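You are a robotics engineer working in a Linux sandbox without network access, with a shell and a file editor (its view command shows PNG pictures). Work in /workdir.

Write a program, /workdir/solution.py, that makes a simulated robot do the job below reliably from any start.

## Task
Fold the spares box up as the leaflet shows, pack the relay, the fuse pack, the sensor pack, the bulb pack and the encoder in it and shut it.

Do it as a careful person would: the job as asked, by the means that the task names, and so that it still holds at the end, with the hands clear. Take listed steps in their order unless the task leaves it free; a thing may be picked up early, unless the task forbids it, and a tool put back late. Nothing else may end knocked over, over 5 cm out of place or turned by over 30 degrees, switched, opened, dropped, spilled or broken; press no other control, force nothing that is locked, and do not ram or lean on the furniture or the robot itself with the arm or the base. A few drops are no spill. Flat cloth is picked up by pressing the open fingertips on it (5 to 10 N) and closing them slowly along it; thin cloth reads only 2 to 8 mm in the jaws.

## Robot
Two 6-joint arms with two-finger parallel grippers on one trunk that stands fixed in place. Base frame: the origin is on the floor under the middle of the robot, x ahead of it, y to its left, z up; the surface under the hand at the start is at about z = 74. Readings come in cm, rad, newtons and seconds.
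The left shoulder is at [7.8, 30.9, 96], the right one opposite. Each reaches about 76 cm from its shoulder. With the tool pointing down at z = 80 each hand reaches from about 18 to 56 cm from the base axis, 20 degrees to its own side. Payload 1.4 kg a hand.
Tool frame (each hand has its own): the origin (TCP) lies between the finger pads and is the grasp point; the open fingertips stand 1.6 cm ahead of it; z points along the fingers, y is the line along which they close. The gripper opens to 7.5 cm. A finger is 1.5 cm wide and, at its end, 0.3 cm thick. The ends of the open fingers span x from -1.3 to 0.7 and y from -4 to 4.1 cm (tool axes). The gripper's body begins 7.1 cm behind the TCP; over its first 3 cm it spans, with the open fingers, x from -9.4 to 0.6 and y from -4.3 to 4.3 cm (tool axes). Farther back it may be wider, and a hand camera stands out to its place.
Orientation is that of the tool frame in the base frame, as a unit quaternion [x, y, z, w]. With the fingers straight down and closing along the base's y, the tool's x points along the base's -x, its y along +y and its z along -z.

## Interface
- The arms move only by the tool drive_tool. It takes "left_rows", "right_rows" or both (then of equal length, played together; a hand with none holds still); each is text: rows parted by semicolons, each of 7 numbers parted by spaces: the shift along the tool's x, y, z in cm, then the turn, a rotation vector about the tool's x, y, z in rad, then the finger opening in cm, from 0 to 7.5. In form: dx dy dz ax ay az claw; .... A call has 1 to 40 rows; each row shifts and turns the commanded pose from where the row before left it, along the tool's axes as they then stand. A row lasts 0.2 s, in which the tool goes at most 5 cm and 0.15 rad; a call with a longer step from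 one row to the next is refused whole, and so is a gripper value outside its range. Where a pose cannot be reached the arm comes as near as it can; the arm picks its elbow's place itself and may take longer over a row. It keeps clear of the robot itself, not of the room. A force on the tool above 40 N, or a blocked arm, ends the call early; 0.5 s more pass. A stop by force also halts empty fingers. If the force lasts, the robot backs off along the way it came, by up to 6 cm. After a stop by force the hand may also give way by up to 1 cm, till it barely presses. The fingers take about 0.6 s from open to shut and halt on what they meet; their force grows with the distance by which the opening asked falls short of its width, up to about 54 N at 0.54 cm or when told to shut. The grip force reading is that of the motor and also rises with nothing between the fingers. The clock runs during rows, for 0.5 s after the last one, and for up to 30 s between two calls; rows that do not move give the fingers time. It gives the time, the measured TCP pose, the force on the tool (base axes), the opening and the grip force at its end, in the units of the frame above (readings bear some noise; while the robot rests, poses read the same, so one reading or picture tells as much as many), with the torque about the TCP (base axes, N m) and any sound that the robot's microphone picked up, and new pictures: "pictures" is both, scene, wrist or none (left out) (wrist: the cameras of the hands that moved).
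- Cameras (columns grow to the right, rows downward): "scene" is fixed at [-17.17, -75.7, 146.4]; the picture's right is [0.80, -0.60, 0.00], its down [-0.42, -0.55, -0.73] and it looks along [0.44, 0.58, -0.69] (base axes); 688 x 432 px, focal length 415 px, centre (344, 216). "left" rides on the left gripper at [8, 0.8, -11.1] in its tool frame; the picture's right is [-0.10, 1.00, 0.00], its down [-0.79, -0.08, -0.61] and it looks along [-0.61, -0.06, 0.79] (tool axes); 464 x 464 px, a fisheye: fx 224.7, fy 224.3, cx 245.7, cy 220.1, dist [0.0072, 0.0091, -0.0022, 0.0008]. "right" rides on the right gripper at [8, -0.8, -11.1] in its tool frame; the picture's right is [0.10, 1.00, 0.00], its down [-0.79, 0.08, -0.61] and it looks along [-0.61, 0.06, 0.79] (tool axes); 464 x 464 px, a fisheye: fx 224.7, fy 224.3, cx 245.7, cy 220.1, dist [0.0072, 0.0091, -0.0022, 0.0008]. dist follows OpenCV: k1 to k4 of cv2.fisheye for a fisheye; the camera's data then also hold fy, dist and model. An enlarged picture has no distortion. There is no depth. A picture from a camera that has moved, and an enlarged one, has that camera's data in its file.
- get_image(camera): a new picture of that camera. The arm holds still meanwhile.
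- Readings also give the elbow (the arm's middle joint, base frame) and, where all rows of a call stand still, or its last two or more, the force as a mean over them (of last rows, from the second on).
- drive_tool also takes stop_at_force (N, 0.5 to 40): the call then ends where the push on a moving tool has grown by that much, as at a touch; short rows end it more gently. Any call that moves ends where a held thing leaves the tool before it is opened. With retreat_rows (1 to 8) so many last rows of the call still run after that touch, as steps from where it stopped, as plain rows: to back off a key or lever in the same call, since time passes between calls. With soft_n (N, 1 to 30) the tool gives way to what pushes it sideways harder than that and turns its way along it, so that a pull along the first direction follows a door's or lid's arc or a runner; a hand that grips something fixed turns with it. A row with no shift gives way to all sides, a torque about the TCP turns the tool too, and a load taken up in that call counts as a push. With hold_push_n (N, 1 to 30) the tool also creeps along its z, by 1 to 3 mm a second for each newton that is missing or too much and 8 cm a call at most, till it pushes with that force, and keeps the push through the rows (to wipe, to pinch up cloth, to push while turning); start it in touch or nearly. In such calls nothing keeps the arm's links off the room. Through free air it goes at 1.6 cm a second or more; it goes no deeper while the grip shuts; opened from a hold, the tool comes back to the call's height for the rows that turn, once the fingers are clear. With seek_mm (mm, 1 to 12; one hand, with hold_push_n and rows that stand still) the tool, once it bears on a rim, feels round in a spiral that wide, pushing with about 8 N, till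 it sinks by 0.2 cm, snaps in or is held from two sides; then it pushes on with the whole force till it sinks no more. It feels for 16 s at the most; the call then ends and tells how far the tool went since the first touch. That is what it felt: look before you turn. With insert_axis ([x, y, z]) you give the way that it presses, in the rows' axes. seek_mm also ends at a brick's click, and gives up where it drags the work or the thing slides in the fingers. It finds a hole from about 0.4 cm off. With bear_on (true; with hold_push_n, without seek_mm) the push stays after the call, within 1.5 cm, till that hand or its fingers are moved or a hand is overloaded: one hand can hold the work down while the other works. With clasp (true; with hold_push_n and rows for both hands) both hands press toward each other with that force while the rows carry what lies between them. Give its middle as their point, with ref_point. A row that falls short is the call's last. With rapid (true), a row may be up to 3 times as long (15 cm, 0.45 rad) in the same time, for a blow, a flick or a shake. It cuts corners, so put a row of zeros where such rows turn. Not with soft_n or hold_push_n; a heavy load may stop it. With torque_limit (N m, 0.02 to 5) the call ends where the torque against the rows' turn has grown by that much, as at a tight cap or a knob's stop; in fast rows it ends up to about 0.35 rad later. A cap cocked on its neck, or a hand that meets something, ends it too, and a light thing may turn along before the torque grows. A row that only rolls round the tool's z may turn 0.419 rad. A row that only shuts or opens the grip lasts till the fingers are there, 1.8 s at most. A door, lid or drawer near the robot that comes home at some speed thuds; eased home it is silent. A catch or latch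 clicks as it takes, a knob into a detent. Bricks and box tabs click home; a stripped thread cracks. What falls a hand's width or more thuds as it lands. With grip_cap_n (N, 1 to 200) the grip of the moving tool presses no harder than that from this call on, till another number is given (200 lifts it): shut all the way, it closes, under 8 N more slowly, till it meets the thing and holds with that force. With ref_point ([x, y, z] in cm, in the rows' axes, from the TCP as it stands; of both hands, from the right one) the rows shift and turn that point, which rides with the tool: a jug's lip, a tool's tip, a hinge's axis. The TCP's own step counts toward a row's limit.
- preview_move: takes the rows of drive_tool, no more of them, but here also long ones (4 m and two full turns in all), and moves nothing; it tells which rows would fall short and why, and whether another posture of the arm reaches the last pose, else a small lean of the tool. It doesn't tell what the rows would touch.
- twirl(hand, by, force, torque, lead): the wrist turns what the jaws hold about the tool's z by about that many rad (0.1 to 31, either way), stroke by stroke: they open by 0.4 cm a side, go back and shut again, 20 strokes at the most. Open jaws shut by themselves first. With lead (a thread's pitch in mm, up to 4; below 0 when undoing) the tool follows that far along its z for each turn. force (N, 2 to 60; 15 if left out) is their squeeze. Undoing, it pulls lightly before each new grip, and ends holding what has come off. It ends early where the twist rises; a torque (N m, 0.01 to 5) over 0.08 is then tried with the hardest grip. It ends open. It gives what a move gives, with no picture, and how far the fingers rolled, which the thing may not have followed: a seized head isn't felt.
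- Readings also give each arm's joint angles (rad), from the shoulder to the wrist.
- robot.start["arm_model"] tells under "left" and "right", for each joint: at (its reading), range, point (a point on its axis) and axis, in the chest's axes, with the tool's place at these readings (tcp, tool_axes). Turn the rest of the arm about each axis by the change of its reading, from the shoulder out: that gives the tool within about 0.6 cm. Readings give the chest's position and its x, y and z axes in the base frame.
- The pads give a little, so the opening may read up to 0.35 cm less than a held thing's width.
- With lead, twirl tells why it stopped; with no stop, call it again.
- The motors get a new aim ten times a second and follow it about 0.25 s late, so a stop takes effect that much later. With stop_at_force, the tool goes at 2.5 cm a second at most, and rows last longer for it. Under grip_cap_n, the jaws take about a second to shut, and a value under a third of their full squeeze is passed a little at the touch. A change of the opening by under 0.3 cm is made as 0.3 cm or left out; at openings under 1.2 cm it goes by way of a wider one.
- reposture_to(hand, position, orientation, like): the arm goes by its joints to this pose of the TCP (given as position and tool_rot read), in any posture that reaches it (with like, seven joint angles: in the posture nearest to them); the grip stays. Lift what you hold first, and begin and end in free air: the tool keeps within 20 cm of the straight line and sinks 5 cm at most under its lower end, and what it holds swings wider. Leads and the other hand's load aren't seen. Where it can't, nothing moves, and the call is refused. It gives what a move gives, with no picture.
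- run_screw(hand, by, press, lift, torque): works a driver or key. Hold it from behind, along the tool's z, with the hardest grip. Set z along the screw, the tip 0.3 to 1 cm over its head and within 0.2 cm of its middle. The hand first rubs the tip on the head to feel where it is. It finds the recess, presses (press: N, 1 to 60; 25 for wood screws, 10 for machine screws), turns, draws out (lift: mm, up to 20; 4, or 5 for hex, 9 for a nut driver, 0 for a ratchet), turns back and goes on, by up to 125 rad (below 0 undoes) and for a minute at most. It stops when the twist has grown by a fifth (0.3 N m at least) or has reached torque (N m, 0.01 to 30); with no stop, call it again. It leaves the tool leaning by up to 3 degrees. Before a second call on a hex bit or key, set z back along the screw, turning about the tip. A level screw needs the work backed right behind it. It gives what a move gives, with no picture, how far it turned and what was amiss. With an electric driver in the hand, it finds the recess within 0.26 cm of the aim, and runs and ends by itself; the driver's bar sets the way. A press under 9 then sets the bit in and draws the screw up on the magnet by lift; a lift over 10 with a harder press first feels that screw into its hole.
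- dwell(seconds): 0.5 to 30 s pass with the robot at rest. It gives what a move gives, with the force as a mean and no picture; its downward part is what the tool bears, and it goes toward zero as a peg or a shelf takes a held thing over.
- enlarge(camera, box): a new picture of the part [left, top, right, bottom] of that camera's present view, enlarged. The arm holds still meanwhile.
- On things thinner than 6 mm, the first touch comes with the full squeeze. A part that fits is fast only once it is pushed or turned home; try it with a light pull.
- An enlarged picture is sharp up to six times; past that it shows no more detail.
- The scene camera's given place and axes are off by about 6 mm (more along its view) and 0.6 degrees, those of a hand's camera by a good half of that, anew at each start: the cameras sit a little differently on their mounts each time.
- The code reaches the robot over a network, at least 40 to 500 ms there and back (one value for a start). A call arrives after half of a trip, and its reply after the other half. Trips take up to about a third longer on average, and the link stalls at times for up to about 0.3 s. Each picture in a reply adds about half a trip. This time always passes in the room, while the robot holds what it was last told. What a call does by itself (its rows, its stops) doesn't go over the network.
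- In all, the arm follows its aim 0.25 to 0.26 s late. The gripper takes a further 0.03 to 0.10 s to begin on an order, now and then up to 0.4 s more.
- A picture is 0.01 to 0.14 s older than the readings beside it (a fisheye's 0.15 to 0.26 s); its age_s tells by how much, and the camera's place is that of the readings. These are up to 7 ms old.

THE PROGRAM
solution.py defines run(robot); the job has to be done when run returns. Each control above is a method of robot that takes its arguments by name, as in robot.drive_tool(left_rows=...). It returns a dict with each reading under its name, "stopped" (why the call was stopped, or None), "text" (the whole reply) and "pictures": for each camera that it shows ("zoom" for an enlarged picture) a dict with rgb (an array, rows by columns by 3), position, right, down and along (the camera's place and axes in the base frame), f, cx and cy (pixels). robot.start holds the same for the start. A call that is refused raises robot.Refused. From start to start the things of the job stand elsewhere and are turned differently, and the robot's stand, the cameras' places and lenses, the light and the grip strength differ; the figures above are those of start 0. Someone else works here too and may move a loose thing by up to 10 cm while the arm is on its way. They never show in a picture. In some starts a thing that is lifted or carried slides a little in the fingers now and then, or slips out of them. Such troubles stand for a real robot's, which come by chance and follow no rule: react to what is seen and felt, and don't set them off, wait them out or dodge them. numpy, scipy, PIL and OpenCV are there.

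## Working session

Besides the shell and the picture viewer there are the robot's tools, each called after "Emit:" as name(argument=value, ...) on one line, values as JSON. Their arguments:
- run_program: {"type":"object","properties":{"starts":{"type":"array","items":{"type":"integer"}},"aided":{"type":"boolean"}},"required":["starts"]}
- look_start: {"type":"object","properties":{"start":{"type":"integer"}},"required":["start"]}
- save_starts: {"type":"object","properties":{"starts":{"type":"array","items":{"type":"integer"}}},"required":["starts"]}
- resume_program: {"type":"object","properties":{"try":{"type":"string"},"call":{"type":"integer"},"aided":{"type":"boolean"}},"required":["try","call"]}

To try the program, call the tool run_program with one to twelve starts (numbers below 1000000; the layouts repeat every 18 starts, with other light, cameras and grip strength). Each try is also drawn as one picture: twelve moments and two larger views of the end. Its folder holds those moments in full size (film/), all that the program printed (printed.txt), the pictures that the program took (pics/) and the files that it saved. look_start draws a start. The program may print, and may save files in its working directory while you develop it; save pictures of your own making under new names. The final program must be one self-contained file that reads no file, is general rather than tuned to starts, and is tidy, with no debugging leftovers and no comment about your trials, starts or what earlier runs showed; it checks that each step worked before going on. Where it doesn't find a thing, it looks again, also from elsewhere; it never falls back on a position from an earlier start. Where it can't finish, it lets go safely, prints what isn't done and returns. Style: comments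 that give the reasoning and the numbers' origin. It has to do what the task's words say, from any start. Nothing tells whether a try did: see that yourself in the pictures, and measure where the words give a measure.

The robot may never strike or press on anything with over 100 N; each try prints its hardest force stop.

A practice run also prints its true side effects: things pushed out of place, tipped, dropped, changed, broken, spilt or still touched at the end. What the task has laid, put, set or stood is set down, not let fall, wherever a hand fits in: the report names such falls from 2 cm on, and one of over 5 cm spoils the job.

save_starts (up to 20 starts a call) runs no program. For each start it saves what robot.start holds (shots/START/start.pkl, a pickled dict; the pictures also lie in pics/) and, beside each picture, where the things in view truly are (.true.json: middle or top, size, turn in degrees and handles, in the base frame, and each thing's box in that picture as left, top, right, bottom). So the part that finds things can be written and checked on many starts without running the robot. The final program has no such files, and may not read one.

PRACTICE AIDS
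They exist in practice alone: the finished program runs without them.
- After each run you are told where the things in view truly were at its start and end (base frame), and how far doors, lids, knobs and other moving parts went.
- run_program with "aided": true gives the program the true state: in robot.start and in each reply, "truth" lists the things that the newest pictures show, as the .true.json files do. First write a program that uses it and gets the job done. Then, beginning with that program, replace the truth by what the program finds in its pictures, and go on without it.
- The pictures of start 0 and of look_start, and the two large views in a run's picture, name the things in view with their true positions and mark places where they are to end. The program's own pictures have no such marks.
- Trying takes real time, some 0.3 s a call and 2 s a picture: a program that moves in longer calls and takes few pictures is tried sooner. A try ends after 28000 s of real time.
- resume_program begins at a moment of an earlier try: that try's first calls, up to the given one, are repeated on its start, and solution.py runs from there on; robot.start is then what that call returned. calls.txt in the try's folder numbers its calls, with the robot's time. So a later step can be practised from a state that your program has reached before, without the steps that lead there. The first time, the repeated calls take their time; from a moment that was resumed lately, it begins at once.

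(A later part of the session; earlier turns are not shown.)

```bash
cd /workdir; sed -n 1,420p src/j_job.py
```

```text
# ---------------------------------------------------------------------------------------------------- the job
# A crease that has been bent to some angle springs back to 55 % of what that angle exceeds 14 degrees by, or to 64 %
# if it was held there this long (s). So a wall has to go to about 150 degrees to stand upright by itself.
SETTING = 10
EARS = ["left back ear", "right back ear", "left front ear", "right front ear"]


class Job:
    def __init__(self, robot):
        self.hands = Hands(robot)
        self.planner = Planner(self.hands)
        self.packed = {}                   # the items in the box, by name, with their poses in its frame
        self.tried = (None,)               # the key of the way that was chosen last

    @property
    def box(self):
        return self.hands.box

    def until(self, done, step, review, tries=6):
        """Repeats a step till it is done. When it fails, the hands draw back, `review` looks how things stand, and the
        way that failed counts as dearer from then on."""
        while not done():
            try:
                step()
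            except Failed as failure:
                print("   FAILED", failure)  # dbg
                tries -= 1
                if not tries:
                    raise
                self.planner.spurned.append(self.tried)
                self.hands.withdraw()
                review()

    # ------------------------------------------------------------------------------------------------ looking
    def look(self, h, ranges={}, slack=1.5, rival=None, sure=True):
        """Corrects the box's place, and the angles of the named creases within their ranges, from the hand's picture;
        or takes the angles of `rival`, if they fit better. Returns the view if the box's edges agree with the result
        and, if it has to be `sure`, with no other."""
        view = self.hands.picture(h)

        def fit(box, free, slack):
            box = search(view, box, slack, free)
            # Creases that were never touched are flat; the others, and the ears of a standing wall, may have given a little.
            touched = abs(box.angles) + np.isin(NAMES, EARS) * box.angles[PARENT] > 1
            fine, points, bad = refine(view, box, .1, np.where(np.isin(NAMES, ",".join(free).split(",")), 20, np.where(touched, 2, .01)))
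            good = len(points[0]) if points else 0
            # Brown print on a leaflet passes for card by its colour, so the edges count too, each like 20 pixels.
            return view.agreement(box, True) + 20 * (good - 3 * bad), good - bad, fine, free

        for slack, least in ((slack, 25), (10, 50)):       # somebody may have moved the box by 10 cm
            fits = [fit(self.box, ranges, slack)] + ([fit(self.box.bent(rival), {}, slack)] if rival else [])
            _, support, box, free = max(fits, key=lambda result: result[0])
            if support > least:
                if sure and not decided(view, box, free):
                    return None
                self.hands.box = box
                return view
        return None

    def inspect(self, ranges={}, rival=None, eye=(0, 2, 27)):
        """Looks at the box from a viewpoint near `eye`, and from others if that shows nothing for sure."""
        used, points = [], apply(self.box.base, [(x, y, 3) for x in (-11, 11) for y in (-11, 0, 14)])
        for names, ends in ranges.items():                 # the panels in question count most, wherever they may stand
            name = names.split(",")[-1]
            corners = np.insert(OUTLINE[NAMES.index(name)], 2, 0, 1)
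            points = np.vstack([points] + [self.box.bent(dict.fromkeys(names.split(","), a)).point(name, corners) for a in ends])
        for sure in (True, True, False, False):
            h = self.hands.vantage(points, apply(self.box.base, eye), used)
            view = h and self.look(h, ranges, 3, rival, sure)
            if view:
                return self.notice(view)
            used += [self.hands.arm[h].camera(self.hands.joints(h))[:3, 3]] if h else []
            if not sure:
                ranges = {**{n: (40, 93) for n in SIDES if 40 < self.box[n] and self.box["front"] < 80}, **ranges}
        raise Failed("the box can't be made out")

    def sight(self, views, item, reach=np.inf, least=1.3, anywhere=False):
        """Corrects the item's place if the views show it within `reach` of where it was. Only at first may it be among
        what the map takes for things that have to stay."""
        room, others = self.hands.room, [other.cloud() for other in self.hands.loose if other is not item]
        others += [apply(self.box.base, other.cloud()) for other in self.packed.values()]
        wanted = lambda p: (norm(p - item.T[:3, 3]) < reach and lookup(room.inland, p) > -1 and (anywhere or lookup(room.to_things, p) > 0)
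                            and all(norm((p - cloud.mean(0))[:2]) > 2.5 for cloud in others))
        T = find_item(views, item.name, self.box, others, wanted, least)
        if T is not None:                  # of the headings that look alike, the one nearest to the old one is kept
            change = wrapped(2 * (heading(T) - heading(item.T))) / 2 * (item.name != "encoder")
            item.T = pose(turn(Z, heading(item.T) + change), T[:3, 3])
        return T is not None

    def notice(self, view):
        """Keeps track of loose items that happen to be in plain sight, since somebody may move them."""
        for item in self.hands.loose:
            before = item.T
            if norm(before[:3, 3] - view.T[:3, 3]) < 45 and self.sight([view], item, 12, 1.45):
                if norm(item.T[:3, 3] - before[:3, 3]) < 2 or np.isfinite(self.box.hit(view.T[:3, 3], unit(item.T[None, :3, 3] - view.T[:3, 3]))).any():
                    item.T = before

    def seek(self, item, anywhere=False):
        """Looks for an item from over its last place, and then all over the table. Returns the views."""
        hands, last, views = self.hands, item.T[:3, 3], []
        places = GRID[10::36, 10::36].reshape(-1, 3)
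        places = places[lookup(hands.room.inland, places) > 3]
        for place in [last, last, *places[np.argsort(norm(places - last))]]:
            h = hands.vantage(place + 7 * np.array([X, -X, Y, -Y]), place + 26 * Z, [view.T[:3, 3] for view in views])
            views += [hands.picture(h)] if h else []
            if h and self.sight(views[-1:], item, least=1.3 if anywhere or item.name == "encoder" else 1.1, anywhere=anywhere):
                return views
        # One that has fallen may stand on its edge and fit its outline poorly; then it is where most pictures put it.
        if not anywhere and self.sight(views, item, least=1.05):
            return views
        raise Failed("the %s is not in sight" % item.name)

    def take_stock(self):
        hands = self.hands
        views = survey(hands)
        for name in SIZES:
            item = Item(name, pose(p=apply(self.box.base, -20 * Y)))
            if not self.sight(views, item, anywhere=True):
                views += self.seek(item, anywhere=True)
            hands.loose.append(item)
        hands.room = Room(views, self.box, hands.loose)

    # ------------------------------------------------------------------------------------------------ getting there
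    def plan(self, ways, holders=list):
        """A way for the step and one to hold the box for it. If there is no good one as things lie, the box is first
        drawn to a better place, and items that are in the way are carried off."""
        hands, planner = self.hands, self.planner
        for draws in range(4):
            choices = ways(), holders()
            # The balls that wrap the hand are a little generous, so once the box has been moved a tight way will do.
            here = first_of(planner.choose(*choices, self.box.base[None], litter=hands.litter(), spare=spare) for spare in (.3, -.1)[:1 + draws])
            # A way with upright hands, well inside their reach, costs about 3, and so does such a holder.
            safe = here and planner.footing(self.box.base) > planner.FOOTING
            if draws == 3 or safe and here.cost < 4.5 + 3 * bool(here.holder):
                break
            # The box won't get to a new place exactly, so that has to leave more room; more still if it has missed one.
            stuck = np.vstack([NOTHING] + [item.cloud() for item in hands.loose if item.stuck])
            bases, effort, grip = planner.places(stuck)
            there = first_of(planner.choose(*choices, bases, effort, stuck, lambda place: not place or grip(place), spare)
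                             for spare in ((.7,) if here else (1.2, .7, .3, 0)[not draws:]))
            if not there or safe and here.cost < there.cost + 1:
                break
            goal, drawer = bases[there.place], grip(there.place) if there.place else None
            print("  plan: here %s there %.1f" % (here and round(here.cost, 1), there.cost), there.way.key)  # dbg
            self.clear([(w, goal) for w in (there.way, there.holder, drawer) if w] + [(drawer, self.box.base)] * bool(drawer),
                       planner.sweep(goal) if drawer else NOTHING)
            if drawer:
                self.draw(drawer, goal)
        if not here:
            raise Failed("the hands can't get to the box")
        self.tried = here.way.key
        print(here.way.key, here.holder and here.holder.key, "cost %.1f" % here.cost)  # dbg
        return here.way, here.holder

    def hover(self, way, base, claw=None, alone=False):
        """Takes the hand to the first pose of its way. Tells whether that was far."""
        hands, h = self.hands, way.hand
        goal, claw = hands.arm[h].solve(base @ way.poses[0]), way.openings[0] if claw is None else claw
        far = norm(goal - hands.joints(h))
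        if far > .05 or abs(claw - hands.claw[h]) > .1:
            hands.travel(h, goal, claw, alone, **{} if hands.carrier else {"grip_cap_n": 200})
        return far > .45

    def approach(self, way, second=None):
        """Brings the hand over its work, and the other hand over the `second` way's, and makes sure by a look that
        the box is still where these ways fit."""
        hands, ways = self.hands, [way, second] if second else [way]
        for again in (False, True):
            if not second:
                hands.park(OTHER[way.hand])
            far = [self.hover(w, self.box.base, alone=w is second) for w in ways]
            if again or not any(far):
                return
            before, view = self.box.base, self.look(way.hand) or second and self.look(second.hand)
            self.notice(view) if view else self.inspect()
            if any(np.isinf(self.planner.costs([w], self.box.base[None], 0)) or self.planner.gap(w, self.box.base, hands.litter()) < -.8 for w in ways):
                raise Failed("the box or an item has been moved")
            if view and norm(self.box.base[:3, 3] - before[:3, 3]) < 1.5:
                return

    def bear(self, h, T, point, force, aside=np.zeros(3)):
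        """Sets the hand down on the card before it pushes: the aim for a push lies well to one side of the spot.
        Returns the force that it bears with."""
        # The force is reckoned from the motors, so friction and a fast ramp can take it to the robot's limit of 40 N.
        for share in (1, .8, .65):
            push = np.outer([0, 0, .3, 1], aside) - np.outer([2, 2, .6 * force, force], share * Z)
            if not self.hands.follow(h, [T] * 4, push=(push, point), step=1.2):
                return share * force
        raise Failed("the %s hand can't bear on the card" % h)

    def grasp(self, way):
        """Comes down astride a wall and shuts on it."""
        self.hands.settle(way.hand, self.box.base @ way.poses[1])
        self.hands.follow(way.hand, self.box.base @ blend(way.poses[1], way.poses[2], [.3, .6, 1, 1]), [3.5, 2, 0, 0], still=2)
        if not .1 < self.hands.opening(way.hand) < (1.5 if way.name == "front" else .7):
            raise Failed("the %s is not between the fingers" % way.name)

    def let_go(self, way):
        hands, base = self.hands, self.box.base
        if isinstance(way, Hold):
            hands.follow(way.hand, base @ way.poses[[2, 2, 2]], [0, 0, 1.5], step=2.5)
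        # On its way up, the arm stays a centimetre or two under its aim.
        hands.follow(way.hand, base @ [way.poses[1], raised(way.poses[0], 1)], way.openings[1::-1], step=3)

    def draw(self, way, goal):
        """Draws the box to `goal` by one of its walls, held 0.4 cm high so that the hand can't press it on the table."""
        hands, h, self.tried = self.hands, way.hand, way.key
        print("draw", way.key, goal[:2, 3], "%.0f" % heading(goal))  # dbg
        before = self.box.base
        self.approach(way)
        base = self.box.base
        if norm(base[:3, 3] - before[:3, 3]) > 2 or cdist(hands.litter()[:, :2], self.planner.sweep(goal)[len(FACE):, :2]).min(initial=9) < .3:
            raise Failed("the box or an item has been moved")
        self.grasp(way)
        if not hands.follow(h, raised(blend(base, goal, np.linspace(0, 1, 7)) @ way.poses[2], .4), step=1.5):
            hands.settle(h, goal @ way.poses[2])
        hands.box = Box(hands.pose(h) @ inv(way.poses[2]), self.box.angles).flat()
        self.let_go(way)
        self.look(h, slack=3) or self.inspect()

    def both(self, ways, holders):
        """Plans a step for two hands, brings them to their places, and holds the box down with one of them."""
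        hands = self.hands
        way, holder = self.plan(ways, holders)
        if holder is None:
            self.approach(way)
            return way, holder
        self.approach(holder, way)
        if isinstance(holder, Hold):
            self.grasp(holder)
            holder.force = self.bear(holder.hand, self.box.base @ holder.poses[2], TIP, holder.force)
        else:
            # On the narrow top of the front wall, a push toward the lid keeps the fingers from sliding off outward.
            high = holder.stands[0, 2] > 1
            hands.settle(holder.hand, self.box.base @ raised(holder.poses[1], 1), within=.15 if high else .4)
            self.bear(holder.hand, self.box.base @ raised(holder.poses[1], -.2), holder.point, holder.force, 2.5 * high * self.box.base[:3, 1])
            print("     holder at", apply(inv(self.box.base) @ hands.pose(holder.hand), holder.point))  # dbg
        self.look(way.hand)
        return way, holder

    def shove(self, way, first, last, stride, most, tries=4):
        """Pushes along the way's path against a crease. The arm yields by about 1 cm for every 2 N, so it goes by
        strides, and after each the push is corrected, by `most` N at most, for what the fingertip is off. Returns the
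        angle that the tip has got to."""
        hands, h, base = self.hands, way.hand, self.box.base
        tips = apply(base @ way.path, way.points)
        goal, reached, forward, aside = first, first, 0.0, np.zeros(3)
        for _ in range(3 * (last - first) // stride + tries):
            part = np.r_[goal + 3:min(reached + stride, last):3, max(goal, min(reached + stride, last))]
            goal, ahead = part[-1], rotate(base, way.ahead[part])
            push = rotate(base, way.pushes[part]) + forward * ahead + aside
            if hands.follow(h, base @ way.path[part], way.claws[part], (push, way.points[part]), step=1.5):
                raise Failed("the %s hand was stopped at the %s" % (h, way.name))
            tip = apply(hands.pose(h), way.points[goal])
            reached = max(reached, norm(tips[:goal + 1] - tip).argmin())
            lag, off = (tips[goal] - tip) @ ahead[-1], tips[reached] - tip
            off -= off @ ahead[-1] * ahead[-1]
            forward, aside = np.clip(forward + 1.2 * lag, -5, most), np.clip(aside + off, -4, 4)
            print("    goal %.0f at %.0f lag %.1f off" % (way.angles[goal], way.angles[reached], lag), (tip - tips[goal]) @ base[:3, :3], "fw %.1f op %.1f g%.0f" % (forward, hands.opening(h), hands.now[h + "_gripper_force"]))  # dbg
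            if goal == last and lag < .3:
                break
        return way.angles[reached]

    def get_under(self, way):
        """Gets a fingertip under a panel's raised edge."""
        h, base = way.hand, self.box.base
        self.hands.settle(h, base @ raised(way.poses[1], .7), within=.25)
        self.hands.follow(h, base @ way.poses[1], still=1)
        self.hands.follow(h, base @ way.path[0], way.claws[0], (rotate(base, way.pushes[0]), way.points[0]), step=1.5, still=1)
        if way.name == "front": self.tell(way, "under")  # dbg

    def push_up(self, way, first, last):
        """Pushes a wall up by the panel beyond it, along this part of the way's path."""
        base, rise = self.box.base, np.r_[first:last:3, last]
        if self.hands.follow(way.hand, base @ way.path[rise], way.claws[rise], (rotate(base, way.pushes[rise]), TIP), step=1.5):
            raise Failed("the %s hand was stopped at the %s wall" % (way.hand, way.name))
        self.tell(way, "up")  # dbg

    # ------------------------------------------------------------------------------------------------ walls and ears
    def pin(self, way, force, tilt, opening, claw=None, on=-1, **options):
        """Tilts and closes the hand while its inner finger pins the card where it is. The push bears on the point
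        `on`, from -1 at the inner finger to 1 at the outer one."""
        tilt, opening = np.broadcast_arrays(np.atleast_1d(tilt), opening)
        # With both tips down the push is shared; it passes to the inner one as the outer one rises.
        point = way.finger(opening, np.interp(tilt, [-2, 3], [-.6, -1]) + on + 1)
        return self.hands.follow(way.hand, self.box.base @ way.at(tilt, opening, -way.inset, -.4), opening if claw is None else claw,
                                 (-force * Z, point), step=1.2, **options)

    def lift(self, way, force):
        """A flap that lies too flat to get behind is taken up by friction: the outer pad presses on its edge with 12 N,
        and the hand tilts and closes so that the pad follows the edge's arc."""
        hands, length, angle = self.hands, way.length, way.angle
        touch = way.inset + length * cos(angle)
        for force in force * np.array([.92, .8, .7]):      # the pad's first touch jolts the force toward the robot's limit
            if not (self.pin(way, force, way.level, touch + .1, still=1) or self.pin(way, force, way.level, touch, touch - 1, still=3, grip_cap_n=12)):
                break
        self.tell(way, "edge %.2f" % touch)  # dbg
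        inset = np.clip(hands.opening(way.hand) + .1 - length * cos(angle), way.inset - .6, way.inset + .6)
        a = np.arange(angle + 4, 80, 4)
        x, z, up = length * cos(a) + inset, length * sin(a) - CARD / 2, length * sin(angle) - CARD / 2
        opening = np.sqrt(x * x + z * z - up * up)
        tilt = atan(z, x) - atan(up, opening)
        return self.pin(way, force, tilt[tilt < way.tilt], opening[tilt < way.tilt], opening[tilt < way.tilt] - .9)

    def hook(self, way, force, last):
        """The outer finger closes on a raised flap till it stands, then climbs its back and bends it over to `last`."""
        a, level = np.linspace(80, last, 10), np.arange(OPEN, way.inset + .9, -.5)
        r = np.interp(a, [80, 130], [1, min(way.length - 1.3, (way.inset * sin(way.tilt) - .1) / sin(140 - way.tilt))])
        x, z = r * cos(a) + CARD * sin(a) + way.inset, r * sin(a) - CARD * cos(a) - CARD / 2
        tilt, opening = np.minimum(np.r_[0 * level, atan(z, x)], way.tilt), np.r_[level, np.maximum(np.hypot(x, z), 1.3)]
        return self.pin(way, force, tilt, opening, on=np.interp(np.r_[0 * level, a], [135, 165], [-1, -.55]), grip_cap_n=15, still=1)

    def fold(self, goals, stations=(-5, -2.5, 0, 2.5, 5), tilts=(49, 42, 35, 28)):
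        """Folds flaps up, pass by pass. `goals` has for each the angle that it is to stay at, and the one that it is
        bent to. A flap that falls short again and again is bent farther each time, and in the end may stay a little lower."""
        hands, short, least = self.hands, Counter(), {name: goal[0] for name, goal in goals.items()}
        creases = {name: "top,inner" if name == "top" else name for name in goals}
        todo = lambda: [n for n in goals if self.box[creases[n]] < least[n]]
        ranges = lambda name: {creases[name]: (0, 30 if name == "top" else 95)}
        review = lambda name: self.inspect(ranges(name), eye=(0, 20 * ("flap" in goals), 27))

        def once():
            way, _ = self.plan(lambda: [way for n in todo() for way in combinations(
                Fold, self.box, name=[n], station=[s * (.6 if "wing" in n else 1) for s in stations], tilt=tilts, **Astride.CHOICES)])
            h, hooks, (enough, last) = way.hand, way.angle >= way.HOOKS, goals[way.name]
            self.approach(way)
            hands.settle(h, self.box.base @ way.at(-2, OPEN, -way.inset, 1), within=.15)
            force = self.bear(h, self.box.base @ way.at(way.level, OPEN, -way.inset, -.4), way.finger(OPEN, -.6), way.force)
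            stopped = self.hook(way, force, last + 4 * min(short[way.name], 2)) if hooks else self.lift(way, force)
            if stopped:
                hands.play(h, hands.aim[h], OPEN, still=2)
            else:
                self.tell(way, "bent")  # dbg
                hands.wait(SETTING if hooks or way.name == "top" else 3)
            # The hand opens with a light hold on the card, and rises straight off it so as not to drag it along.
            along = rotate(inv(self.box.base @ way.frame), hands.pose(h)[:3, 2])
            tilt = atan(along[0], -along[2])
            if not stopped:
                self.pin(way, 10, tilt, np.linspace(hands.opening(h), OPEN, 4)[1:])
            away = [*way.at([tilt, tilt, tilt, tilt / 2], OPEN, -way.inset, [.15, 1.5, 3, 7]), way.poses[-1] if hooks else way.at(-2, OPEN, -way.inset, 7)]
            hands.follow(h, self.box.base @ away, OPEN)
            self.look(h, ranges(way.name), 3) or review(way.name)
            short[way.name] += enough - 14 < way.angle
            least[way.name] = enough - 2 * np.clip(short[way.name] - 1, 0, 3)
            if way.name not in todo():
                least[way.name] = enough - 6       # from now on only a knock counts, not the scatter of the pictures
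            elif self.box[way.creases] < way.angle + 2:
                raise Failed("the %s does not stay up" % way.name)

        # Work on one flap may knock another down, so they are all looked at again at the end.
        for names in ([], goals if len(goals) > 1 else []):
            for name in names:
                review(name)
            self.until(lambda: not todo(), once, lambda: review(self.tried[1] if self.tried[0] == "Fold" else todo()[0]), 12)

    def pins(self, spots, force):
        return combinations(Press, self.hands.arm, self.box.base, force, spot=spots, **Press.CHOICES)

    def fold_ears(self):
        hands, todo = self.hands, lambda: [n for n in EARS if self.box[n] < 73]
        # The box is pinned by its base, or by a panel that still lies flat.
        spots = [(x, y, CARD / 2) for x in (-4, 0, 4) for y in (-4, 0, 4)] + [(0, y, CARD / 2) for y in (-10.5, 10.5, 17)]

        def once():
            way, holder = self.both(lambda: combinations(Poke, self.box, name=todo(), **Poke.CHOICES), lambda: self.pins(spots, 18))
            h, base, back = way.hand, self.box.base, np.flatnonzero(way.angles >= 63)[::-3]
            hands.settle(h, base @ way.path[0])
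            self.shove(way, 0, len(way.path) - 1, 12, 8)
            hands.wait(SETTING)
            hands.follow(h, base @ way.path[back], push=(rotate(base, way.pushes[back]) * np.linspace(.6, 0, len(back))[:, None], END), step=2)
            hands.follow(h, base @ way.poses[-1])
            self.let_go(holder)
            hands.box = self.box.bent({way.name: 82})
            self.inspect({way.name: (0, 95), NAMES[PARENT[NAMES.index(way.name)]]: (60, 93)})
            if way.name in todo():
                raise Failed("the %s does not stay in" % way.name)

        self.until(lambda: not todo(), once, lambda: self.inspect({n: (0, 95) for n in todo()}), 8)

    # ------------------------------------------------------------------------------------------------ the front
    def straighten(self, name):
        """A crease's friction holds a side, an ear or a wing anywhere within some 7 degrees; a pinch takes it to the right end."""
        ways = (self.planner.grips([name]) if name in SIDES else
                combinations(Pinch, name=[name], station=[4, 5], **Astride.CHOICES) if name in EARS else
                combinations(Nudge, self.box, name=[name], station=[-2, 0, 2], **Astride.CHOICES))
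        found = self.planner.choose(ways, [], self.box.base[None], litter=self.hands.litter())
        if found:
            print("straighten", found.way.key)  # dbg
            self.approach(found.way)
            self.grasp(found.way)
            self.hands.follow(found.way.hand, self.box.base @ found.way.poses[-1], step=1.5, still=1)
            self.let_go(found.way)
            self.hands.box = self.box.bent({name: min(self.box[name] + 4, 89)})

    def rock(self, way):
        """The tabs meet the base 20 degrees early. Tilted outward, the inner pad draws the wall up and over. Upright
        again, so that it does not jam, a light grip then slides to the wall's foot and drags the tabs into their slots."""
        hands, h, base = self.hands, way.hand, self.box.base

        def squeeze(tilt, height, down, grip):
            hands.follow(h, base @ way.at(tilt, 0, -.34, height), 0, (3 * base[:3, 1] - down * Z, TIP), step=2, still=3, grip_cap_n=grip)
            self.tell(way, "squeeze %d %.1f %d %d" % (tilt, height, down, grip))  # dbg
            if hands.opening(h) < .3:
                raise Failed("the front wall is not between the fingers")

        for stage in ((-8, 1.6, 0, 200), (0, 1.6, 0, 200), (0, .5, 20, 10), (0, .5, 20, 6), (0, .5, 14, 40), (8, .5, 14, 40)):
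            if hands.clicks < 2:
                squeeze(*stage)
        squeeze(0, .8, 0, 20)
        hands.follow(h, hands.pose(h), 5, still=3)
        hands.follow(h, raised(hands.pose(h), 9), grip_cap_n=200)

    def roll(self):
        """The front ears stop the front wall at upright only if a side wall stands true, so the other hand grips one.
        But an ear that stands out a little over the flat wall would lock it by friction. So till the wall is 18 degrees
        short of upright, that hand leans its side out, which lifts the ear's tip to where the wall can push it in."""
        hands = self.hands
        tilts = [-50] if self.box["front"] < 20 else [-50, -42, -34]       # only a flat hand gets under a low edge
```

```bash
cd /workdir; cat src/f_hands.py src/k_main.py
```

```text
# ---------------------------------------------------------------------------------------------------- moving
# Where an idle hand waits (joint angles): folded up high on its own side, pointing down and away from the work.
PARKED = {"left": np.array([.5, -.2, 1.7, 1.2, 0, 0]), "right": np.array([-.9, -.2, 1.7, 1.2, 0, 0])}
NOTHING = np.zeros((0, 3))


class Hands:
    """Drives the arms, by aims for their joints, and keeps them off the room, the box, the items and each other."""

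    def __init__(self, robot):
        self.robot, self.now = robot, dict(robot.start)
        self.arm = {h: Arm(robot.start, h) for h in HANDS}
        self.aim = {h: self.joints(h) for h in HANDS}
        self.claw = {h: OPEN for h in HANDS}
        self.bias = {h: np.zeros(6) for h in HANDS}      # how far the joints rest short of their aims
        self.adrift = set(HANDS)                         # hands whose aim is known only roughly, as after a stop
        self.room = self.box = self.carrier = None       # `carrier` is the hand that has an item, if one has
        self.loose, self.clicks = [], 0                  # the items that lie about, and the clicks heard

    def call(self, name, **arguments):
        try:
            self.now.update(getattr(self.robot, name)(**arguments))
        except self.robot.Refused as refusal:
            raise Failed("the robot refused a move (%s)" % refusal) from None
        self.clicks += self.now["text"].count("click")

    def joints(self, h):
        return self.arm[h].joints(self.now[h + "_joint angles"])

    def pose(self, h):
        return self.arm[h].true_pose(self.joints(h))

    def opening(self, h):
        return self.now[h + "_opening"]

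    def litter(self, but=None):
        return np.vstack([NOTHING] + [item.cloud() for item in self.loose if item is not but])

    def play(self, h, postures, claws=None, lead=0, step=4.0, still=0, repairs=8, pictures="none", **options):
        """Goes through the postures, with the aim `lead` beyond each, by at most `step` cm a row, and stays for `still`
        rows more. Returns why the robot stopped short, if it did."""
        arm, aims = self.arm[h], np.reshape(postures + lead, (-1, 6))
        claws = np.broadcast_to(np.clip(self.claw[h] if claws is None else claws, 0, OPEN), len(aims))
        path = [np.r_[self.aim[h], self.claw[h]]]
        for goal in np.c_[np.clip(aims, arm.low + .02, arm.high - .02), claws]:
            T = arm.read_pose(np.linspace(path[-1], goal, 11)[:, :6])
            D = inv(T[:-1]) @ T[1:]
            count = 10 * max(norm(D[:, :3, 3]).max() / step, norm(rotvec(D[:, :3, :3])).max() / min(.14, step * .06))
            path += list(np.linspace(path[-1], goal, int(count) + 2)[1:])
        path = np.array(path + path[-1:] * still)
        for first in range(0, len(path) - 1, 40):
            part = path[first:first + 41]
            T = arm.read_pose(part[:, :6])
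            D = inv(T[:-1]) @ T[1:]
            rows = ";".join(" ".join("%.6f" % v for v in row) for row in np.c_[D[:, :3, 3], rotvec(D[:, :3, :3]), part[1:, 6]])
            self.call("drive_tool", **{h + "_rows": rows}, **options, pictures=pictures if first + 41 >= len(path) else "none")
            self.aim[h], self.claw[h], why = part[-1, :6], part[-1, 6], self.now["stopped"]
            if why:
                row = re.search(r"row (\d+)", why)
                rest = path[first + min(int(row[1]) if row else 40, len(part) - 1):]
                self.stopped(h, rest[0, 6], repairs)
                # The robot also stops whenever card that pressed on the pads comes free, as it does in folding.
                if "held thing" in why and self.carrier != h and repairs:
                    return self.play(h, rest[:, :6], rest[:, 6], step=step, repairs=repairs - 1, pictures=pictures, **options)
                return why
            if "out of reach" in self.now["text"]:
                self.aim[h] = self.joints(h) + np.broadcast_to(lead, aims.shape)[-1]
                self.adrift.add(h)
                return "out of reach"
        return None

    def stopped(self, h, claw, repairs):
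        """After a stop the robot aims both hands where they stand, so one that holds the box down needs its push anew."""
        other, aim = OTHER[h], self.aim[OTHER[h]]
        self.aim, self.claw[h], self.adrift = {k: self.joints(k) for k in HANDS}, claw, set(HANDS)
        if repairs and norm(aim - self.aim[other]) > .1:
            self.play(other, aim, step=1.2, repairs=0)

    def follow(self, h, poses, claws=None, push=None, **options):
        """Goes through true tool poses. `push` is (force, point of the tool) for the hand to bear on something."""
        q = self.arm[h].solve(np.asarray(poses))
        return self.play(h, q, claws, self.bias[h] + (self.arm[h].give(q, *push) if push else 0), **options)

    def settle(self, h, T, claw=None, within=.25, **options):
        """Goes straight to T in free air, and aims off by what sag and friction leave, till the fingertips are there."""
        here = self.pose(h)
        stopped = self.follow(h, blend(here, T, np.linspace(0, 1, int(norm(T[:3, 3] - here[:3, 3]) / 2.5) + 2)[1:]), claw, **options)
        for _ in range(2):
            if stopped or norm(apply(self.pose(h), TIP) - apply(T, TIP)) < within:
                break
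            self.bias[h] = np.clip(self.bias[h] + self.arm[h].solve(T) - self.joints(h), -.06, .06)
            stopped = self.follow(h, T)
        if stopped:
            raise Failed("the %s hand did not get to the work (%s)" % (h, stopped))

    def resync(self, h):
        """Rows are steps from the robot's own aim, so in free air that aim is set anew wherever it may differ from ours."""
        if h in self.adrift:
            aim = self.joints(h)
            try:
                self.call("reposture_to", hand=h, position=self.now[h + "_position"], orientation=self.now[h + "_tool_rot"],
                          like=self.now[h + "_joint angles"])
            except Failed:                 # refused right beside the robot's own body; the rough aim will do to get away
                return
            self.aim[h] = aim
            self.adrift.discard(h)

    def wait(self, seconds):
        self.call("dwell", seconds=seconds)

    def clearance(self, h, q, opening, cloud, other=None, tips=True):
        """The least gap (cm) between the arm at each posture and the table, the room, `cloud` and the other arm at the
        posture `other`. Without `tips`, the fingers' ends may touch the table."""
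        c, r = self.arm[h].balls(q, opening)
        counts = np.where(tips | (np.arange(len(r)) >= TIPS), 0, np.inf)
        gap = np.minimum(self.room.gap(c), c[..., 2] - TABLE + counts)
        if len(cloud):
            gap = np.minimum(gap, cKDTree(cloud).query(c, distance_upper_bound=15)[0])
        if other is not None:
            c2, r2 = self.arm[OTHER[h]].balls(other, self.claw[OTHER[h]])
            gap = np.minimum(gap, (cdist(c.reshape(-1, 3), c2) - r2).min(-1).reshape(gap.shape) - 1)
        return (gap - r).min(-1)

    def route(self, h, goal, claw):
        """A way through the joints' space, straight if that is free, else by way of two postures; and whether it will do."""
        arm, start, cloud = self.arm[h], self.joints(h), np.vstack([self.box.cloud(), self.litter()])
        gap = lambda q: self.clearance(h, q, max(claw, self.opening(h)), cloud, self.joints(OTHER[h]))
        ends, tips = gap(np.array([start, goal])), apply(arm.read_pose(np.array([start, goal])), TIP)
        length = lambda a, b: norm((a - b) * [2, 2, 1.5, 1, 1, .5])

        def short(a, b):
            # Near its ends a way can't be freer than they are; from there it should gain room quickly, up to 3 cm,
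            # or 5 cm for an item, which stands out of the fingers.
            q = np.linspace(a, b, 24)
            wanted = (ends + .2 * norm(apply(arm.read_pose(q), TIP)[..., None, :] - tips)).min(-1)
            return np.maximum(np.minimum(wanted, 5 if self.carrier == h else 3) - gap(q) - .3, 0).max(0)

        if ends[1] < -.5 or not short(start, goal):
            return [goal], ends[1] >= -.5
        # The postures to choose from: those straight over the two ends, and some drawn by lot round them and between.
        over = arm.solve(np.array([raised(arm.true_pose(q), up) for q in (start, goal) for up in (0, 4, 9, 15)]))
        seeds = np.vstack([over, np.linspace(over[2], over[6], 5), [np.r_[q[0], PARKED[h][1:5], q[5]] for q in (start, goal)]])
        via = np.vstack([seeds, *(seeds + np.random.default_rng(0).normal(size=(10, *seeds.shape)) * [.2, .2, .3, .3, .2, .3])])
        via = np.clip(via, np.r_[arm.low[:2], .5, arm.low[3:]] + .08, arm.high - .08)
        first, last = short(start + 0 * via, via), short(via, goal + 0 * via)
        total = (length(start, via) + 6 * first)[:, None] + length(via[:, None], via) + (length(via, goal) + 6 * last)
        for ranks in np.split(np.argsort(total, axis=None)[:2000], [40, 300]):
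            i, j = np.unravel_index(ranks, total.shape)
            between = short(via[i], via[j])
            k = (total[i, j] + 6 * between).argmin()
            worst = max(first[i[k]], between[k], last[j[k]])
            if between[k] < .5:
                break
        if worst >= 1.7: print("    route", h, "worst %.1f" % worst, ends, start, goal, self.joints(OTHER[h]))  # dbg
        return [via[i[k]], via[j[k]], goal], worst < 1.7

    def travel(self, h, goal, claw=None, alone=False, **options):
        """Takes the hand through free air to these joint angles. Unless `alone`, the other hand may be sent away."""
        claw = self.claw[h] if claw is None else claw
        if claw < self.claw[h] - 3:        # fingers that are to be shut need less room on the way, too
            for _ in range(2):             # but first they rise, if they may still be astride a wall
                if self.clearance(h, self.joints(h), 0, self.box.cloud()) < 1:
                    self.play(h, self.arm[h].solve(raised(self.arm[h].true_pose(self.aim[h]), 2.5)))
            self.play(h, self.aim[h], claw)
        for _ in range(2):
            self.resync(h)
            way, free = self.route(h, goal, claw)
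            if not free and not alone:
                self.park(OTHER[h], alone=True)
                way, free = self.route(h, goal, claw)
            if not free:
                raise Failed("there is no free way for the %s hand" % h)
            if self.play(h, np.array(way), claw, self.bias[h], step=4.8, **options) not in (None, "out of reach"):
                raise Failed("the %s hand was stopped on its way" % h)
            if norm(self.joints(h) - goal) < .15:
                return
            self.adrift.add(h)
        raise Failed("the %s hand did not get to its place" % h)

    def park(self, h, alone=False):
        if norm(self.joints(h) - PARKED[h]) > .2:
            self.travel(h, PARKED[h], alone=alone)

    def withdraw(self):
        """From wherever a step broke off, each hand stops pushing, sets down what it carries, lets go and draws back."""
        for h in HANDS:
            if self.carrier == h and self.opening(h) > 1:
                T = self.pose(h)
                self.follow(h, raised(T, TABLE + .6 - apply(T, TIP)[2]), step=1, stop_at_force=10)
            # The box may not be where it is thought to be, so a hand that is low or has a grip counts as near it, too.
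            near = self.clearance(h, self.joints(h), self.opening(h), np.vstack([self.box.cloud(), self.litter()])) < 1.5
            if near or apply(self.pose(h), TIP)[2] < TABLE + 12 or self.opening(h) > self.claw[h] + .1:
                self.play(h, self.joints(h), lead=self.bias[h], step=2)
                self.play(h, self.aim[h], self.opening(h) + 2.5, still=2)
                back = self.pose(h) @ pose(p=-3 * Z)
                q = self.arm[h].solve(np.array([raised(back, up) for up in (0, 4, 8)]))
                self.play(h, np.vstack([self.joints(h), q[self.arm[h].room(q) > -5]]), lead=self.bias[h], step=2)
        self.carrier = None

    def retire(self):
        """Leaves both hands empty and, as far as they can get there, parked."""
        for move in (self.withdraw, lambda: self.park("left"), lambda: self.park("right")) if self.room else ():
            try:
                move()
            except Failed as failure:
                print("The hands may not be clear: %s." % failure)

    def picture(self, camera):
        """A hand's picture is up to 0.26 s older than the readings, so it is taken after a row of rest."""
        if camera in HANDS:
            self.play(camera, self.aim[camera], pictures="wrist")
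        if camera not in HANDS or self.now["stopped"]:
            self.call("get_image", camera=camera)
        picture = self.now["pictures"][camera]
        balls = [self.arm[h].balls(self.joints(h), self.opening(h)) for h in HANDS]
        return View(picture, self.arm[camera].camera(self.joints(camera)) if camera in HANDS else camera_pose(picture),
                    np.vstack([c for c, _ in balls]), np.concatenate([r + (.5 if h == camera else 2) for h, (_, r) in zip(HANDS, balls)]))

    def viewpoints(self, h, points, near, far, count=4000):
        """Postures at which the hand's camera is `near` to `far` cm from these points, and how well it sees each:
        1 above the fingertips, 0.4 lower down, where the fingers hide half of the picture, 0 outside it."""
        arm, random = self.arm[h], np.random.default_rng(0)
        along = unit(np.c_[random.uniform(-1.3, 1.3, (count, 2)), -np.ones(count)])
        R = frame(along, random.normal(size=(count, 3)))
        eye = points.mean(0) - along * random.uniform(near, far, (count, 1))
        q = arm.solve(pose(R @ turn(X, -random.uniform(8, 30, count)), eye) @ inv(arm.mount))
        q = q[arm.room(q) > 10]
        q = q[self.clearance(h, q, OPEN, self.box.cloud(), PARKED[OTHER[h]]) > 5] if len(q) else q
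        d = unit(apply(inv(arm.camera(q))[:, None], points))
        return q, ((abs(d[..., :2]).max(-1) < sin(50)) & (d[..., 2] > .4) & (d[..., 1] < .35)) * np.where(d[..., 1] < -.17, 1, .4)

    def vantage(self, points, eye, used=()):
        """Takes a camera to where it sees the points from near `eye`, but not from where it has been `used` already.
        Returns its hand."""
        choices = []
        for h in HANDS:
            q, shown = self.viewpoints(h, points, 20, 38)
            eyes = self.arm[h].camera(q)[:, :3, 3]
            cost = norm(eyes - eye) / 5 + 10 * (1 - shown.mean(1)) + .5 * norm(q - self.joints(h)) + sum(5 * (norm(eyes - e) < 9) for e in used)
            choices += [(cost.min(), h, q[cost.argmin()])] if len(q) else []
        if not choices:
            return None
        _, h, q = min(choices, key=lambda choice: choice[0])
        self.park(OTHER[h])
        self.travel(h, q, OPEN)
        return h


def run(robot):
    job = Job(robot)
    steps = job.steps()
    try:
        while steps:
            steps[0][1]()
            steps.pop(0)
    except Failed as failure:
        print("Not done: %s; %s." % (", ".join(name for name, _ in steps), failure))
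    if not steps and job.hands.clicks < 2:
        print("Not sure: the front wall's tabs were not both heard to click home.")
    job.hands.retire()
```

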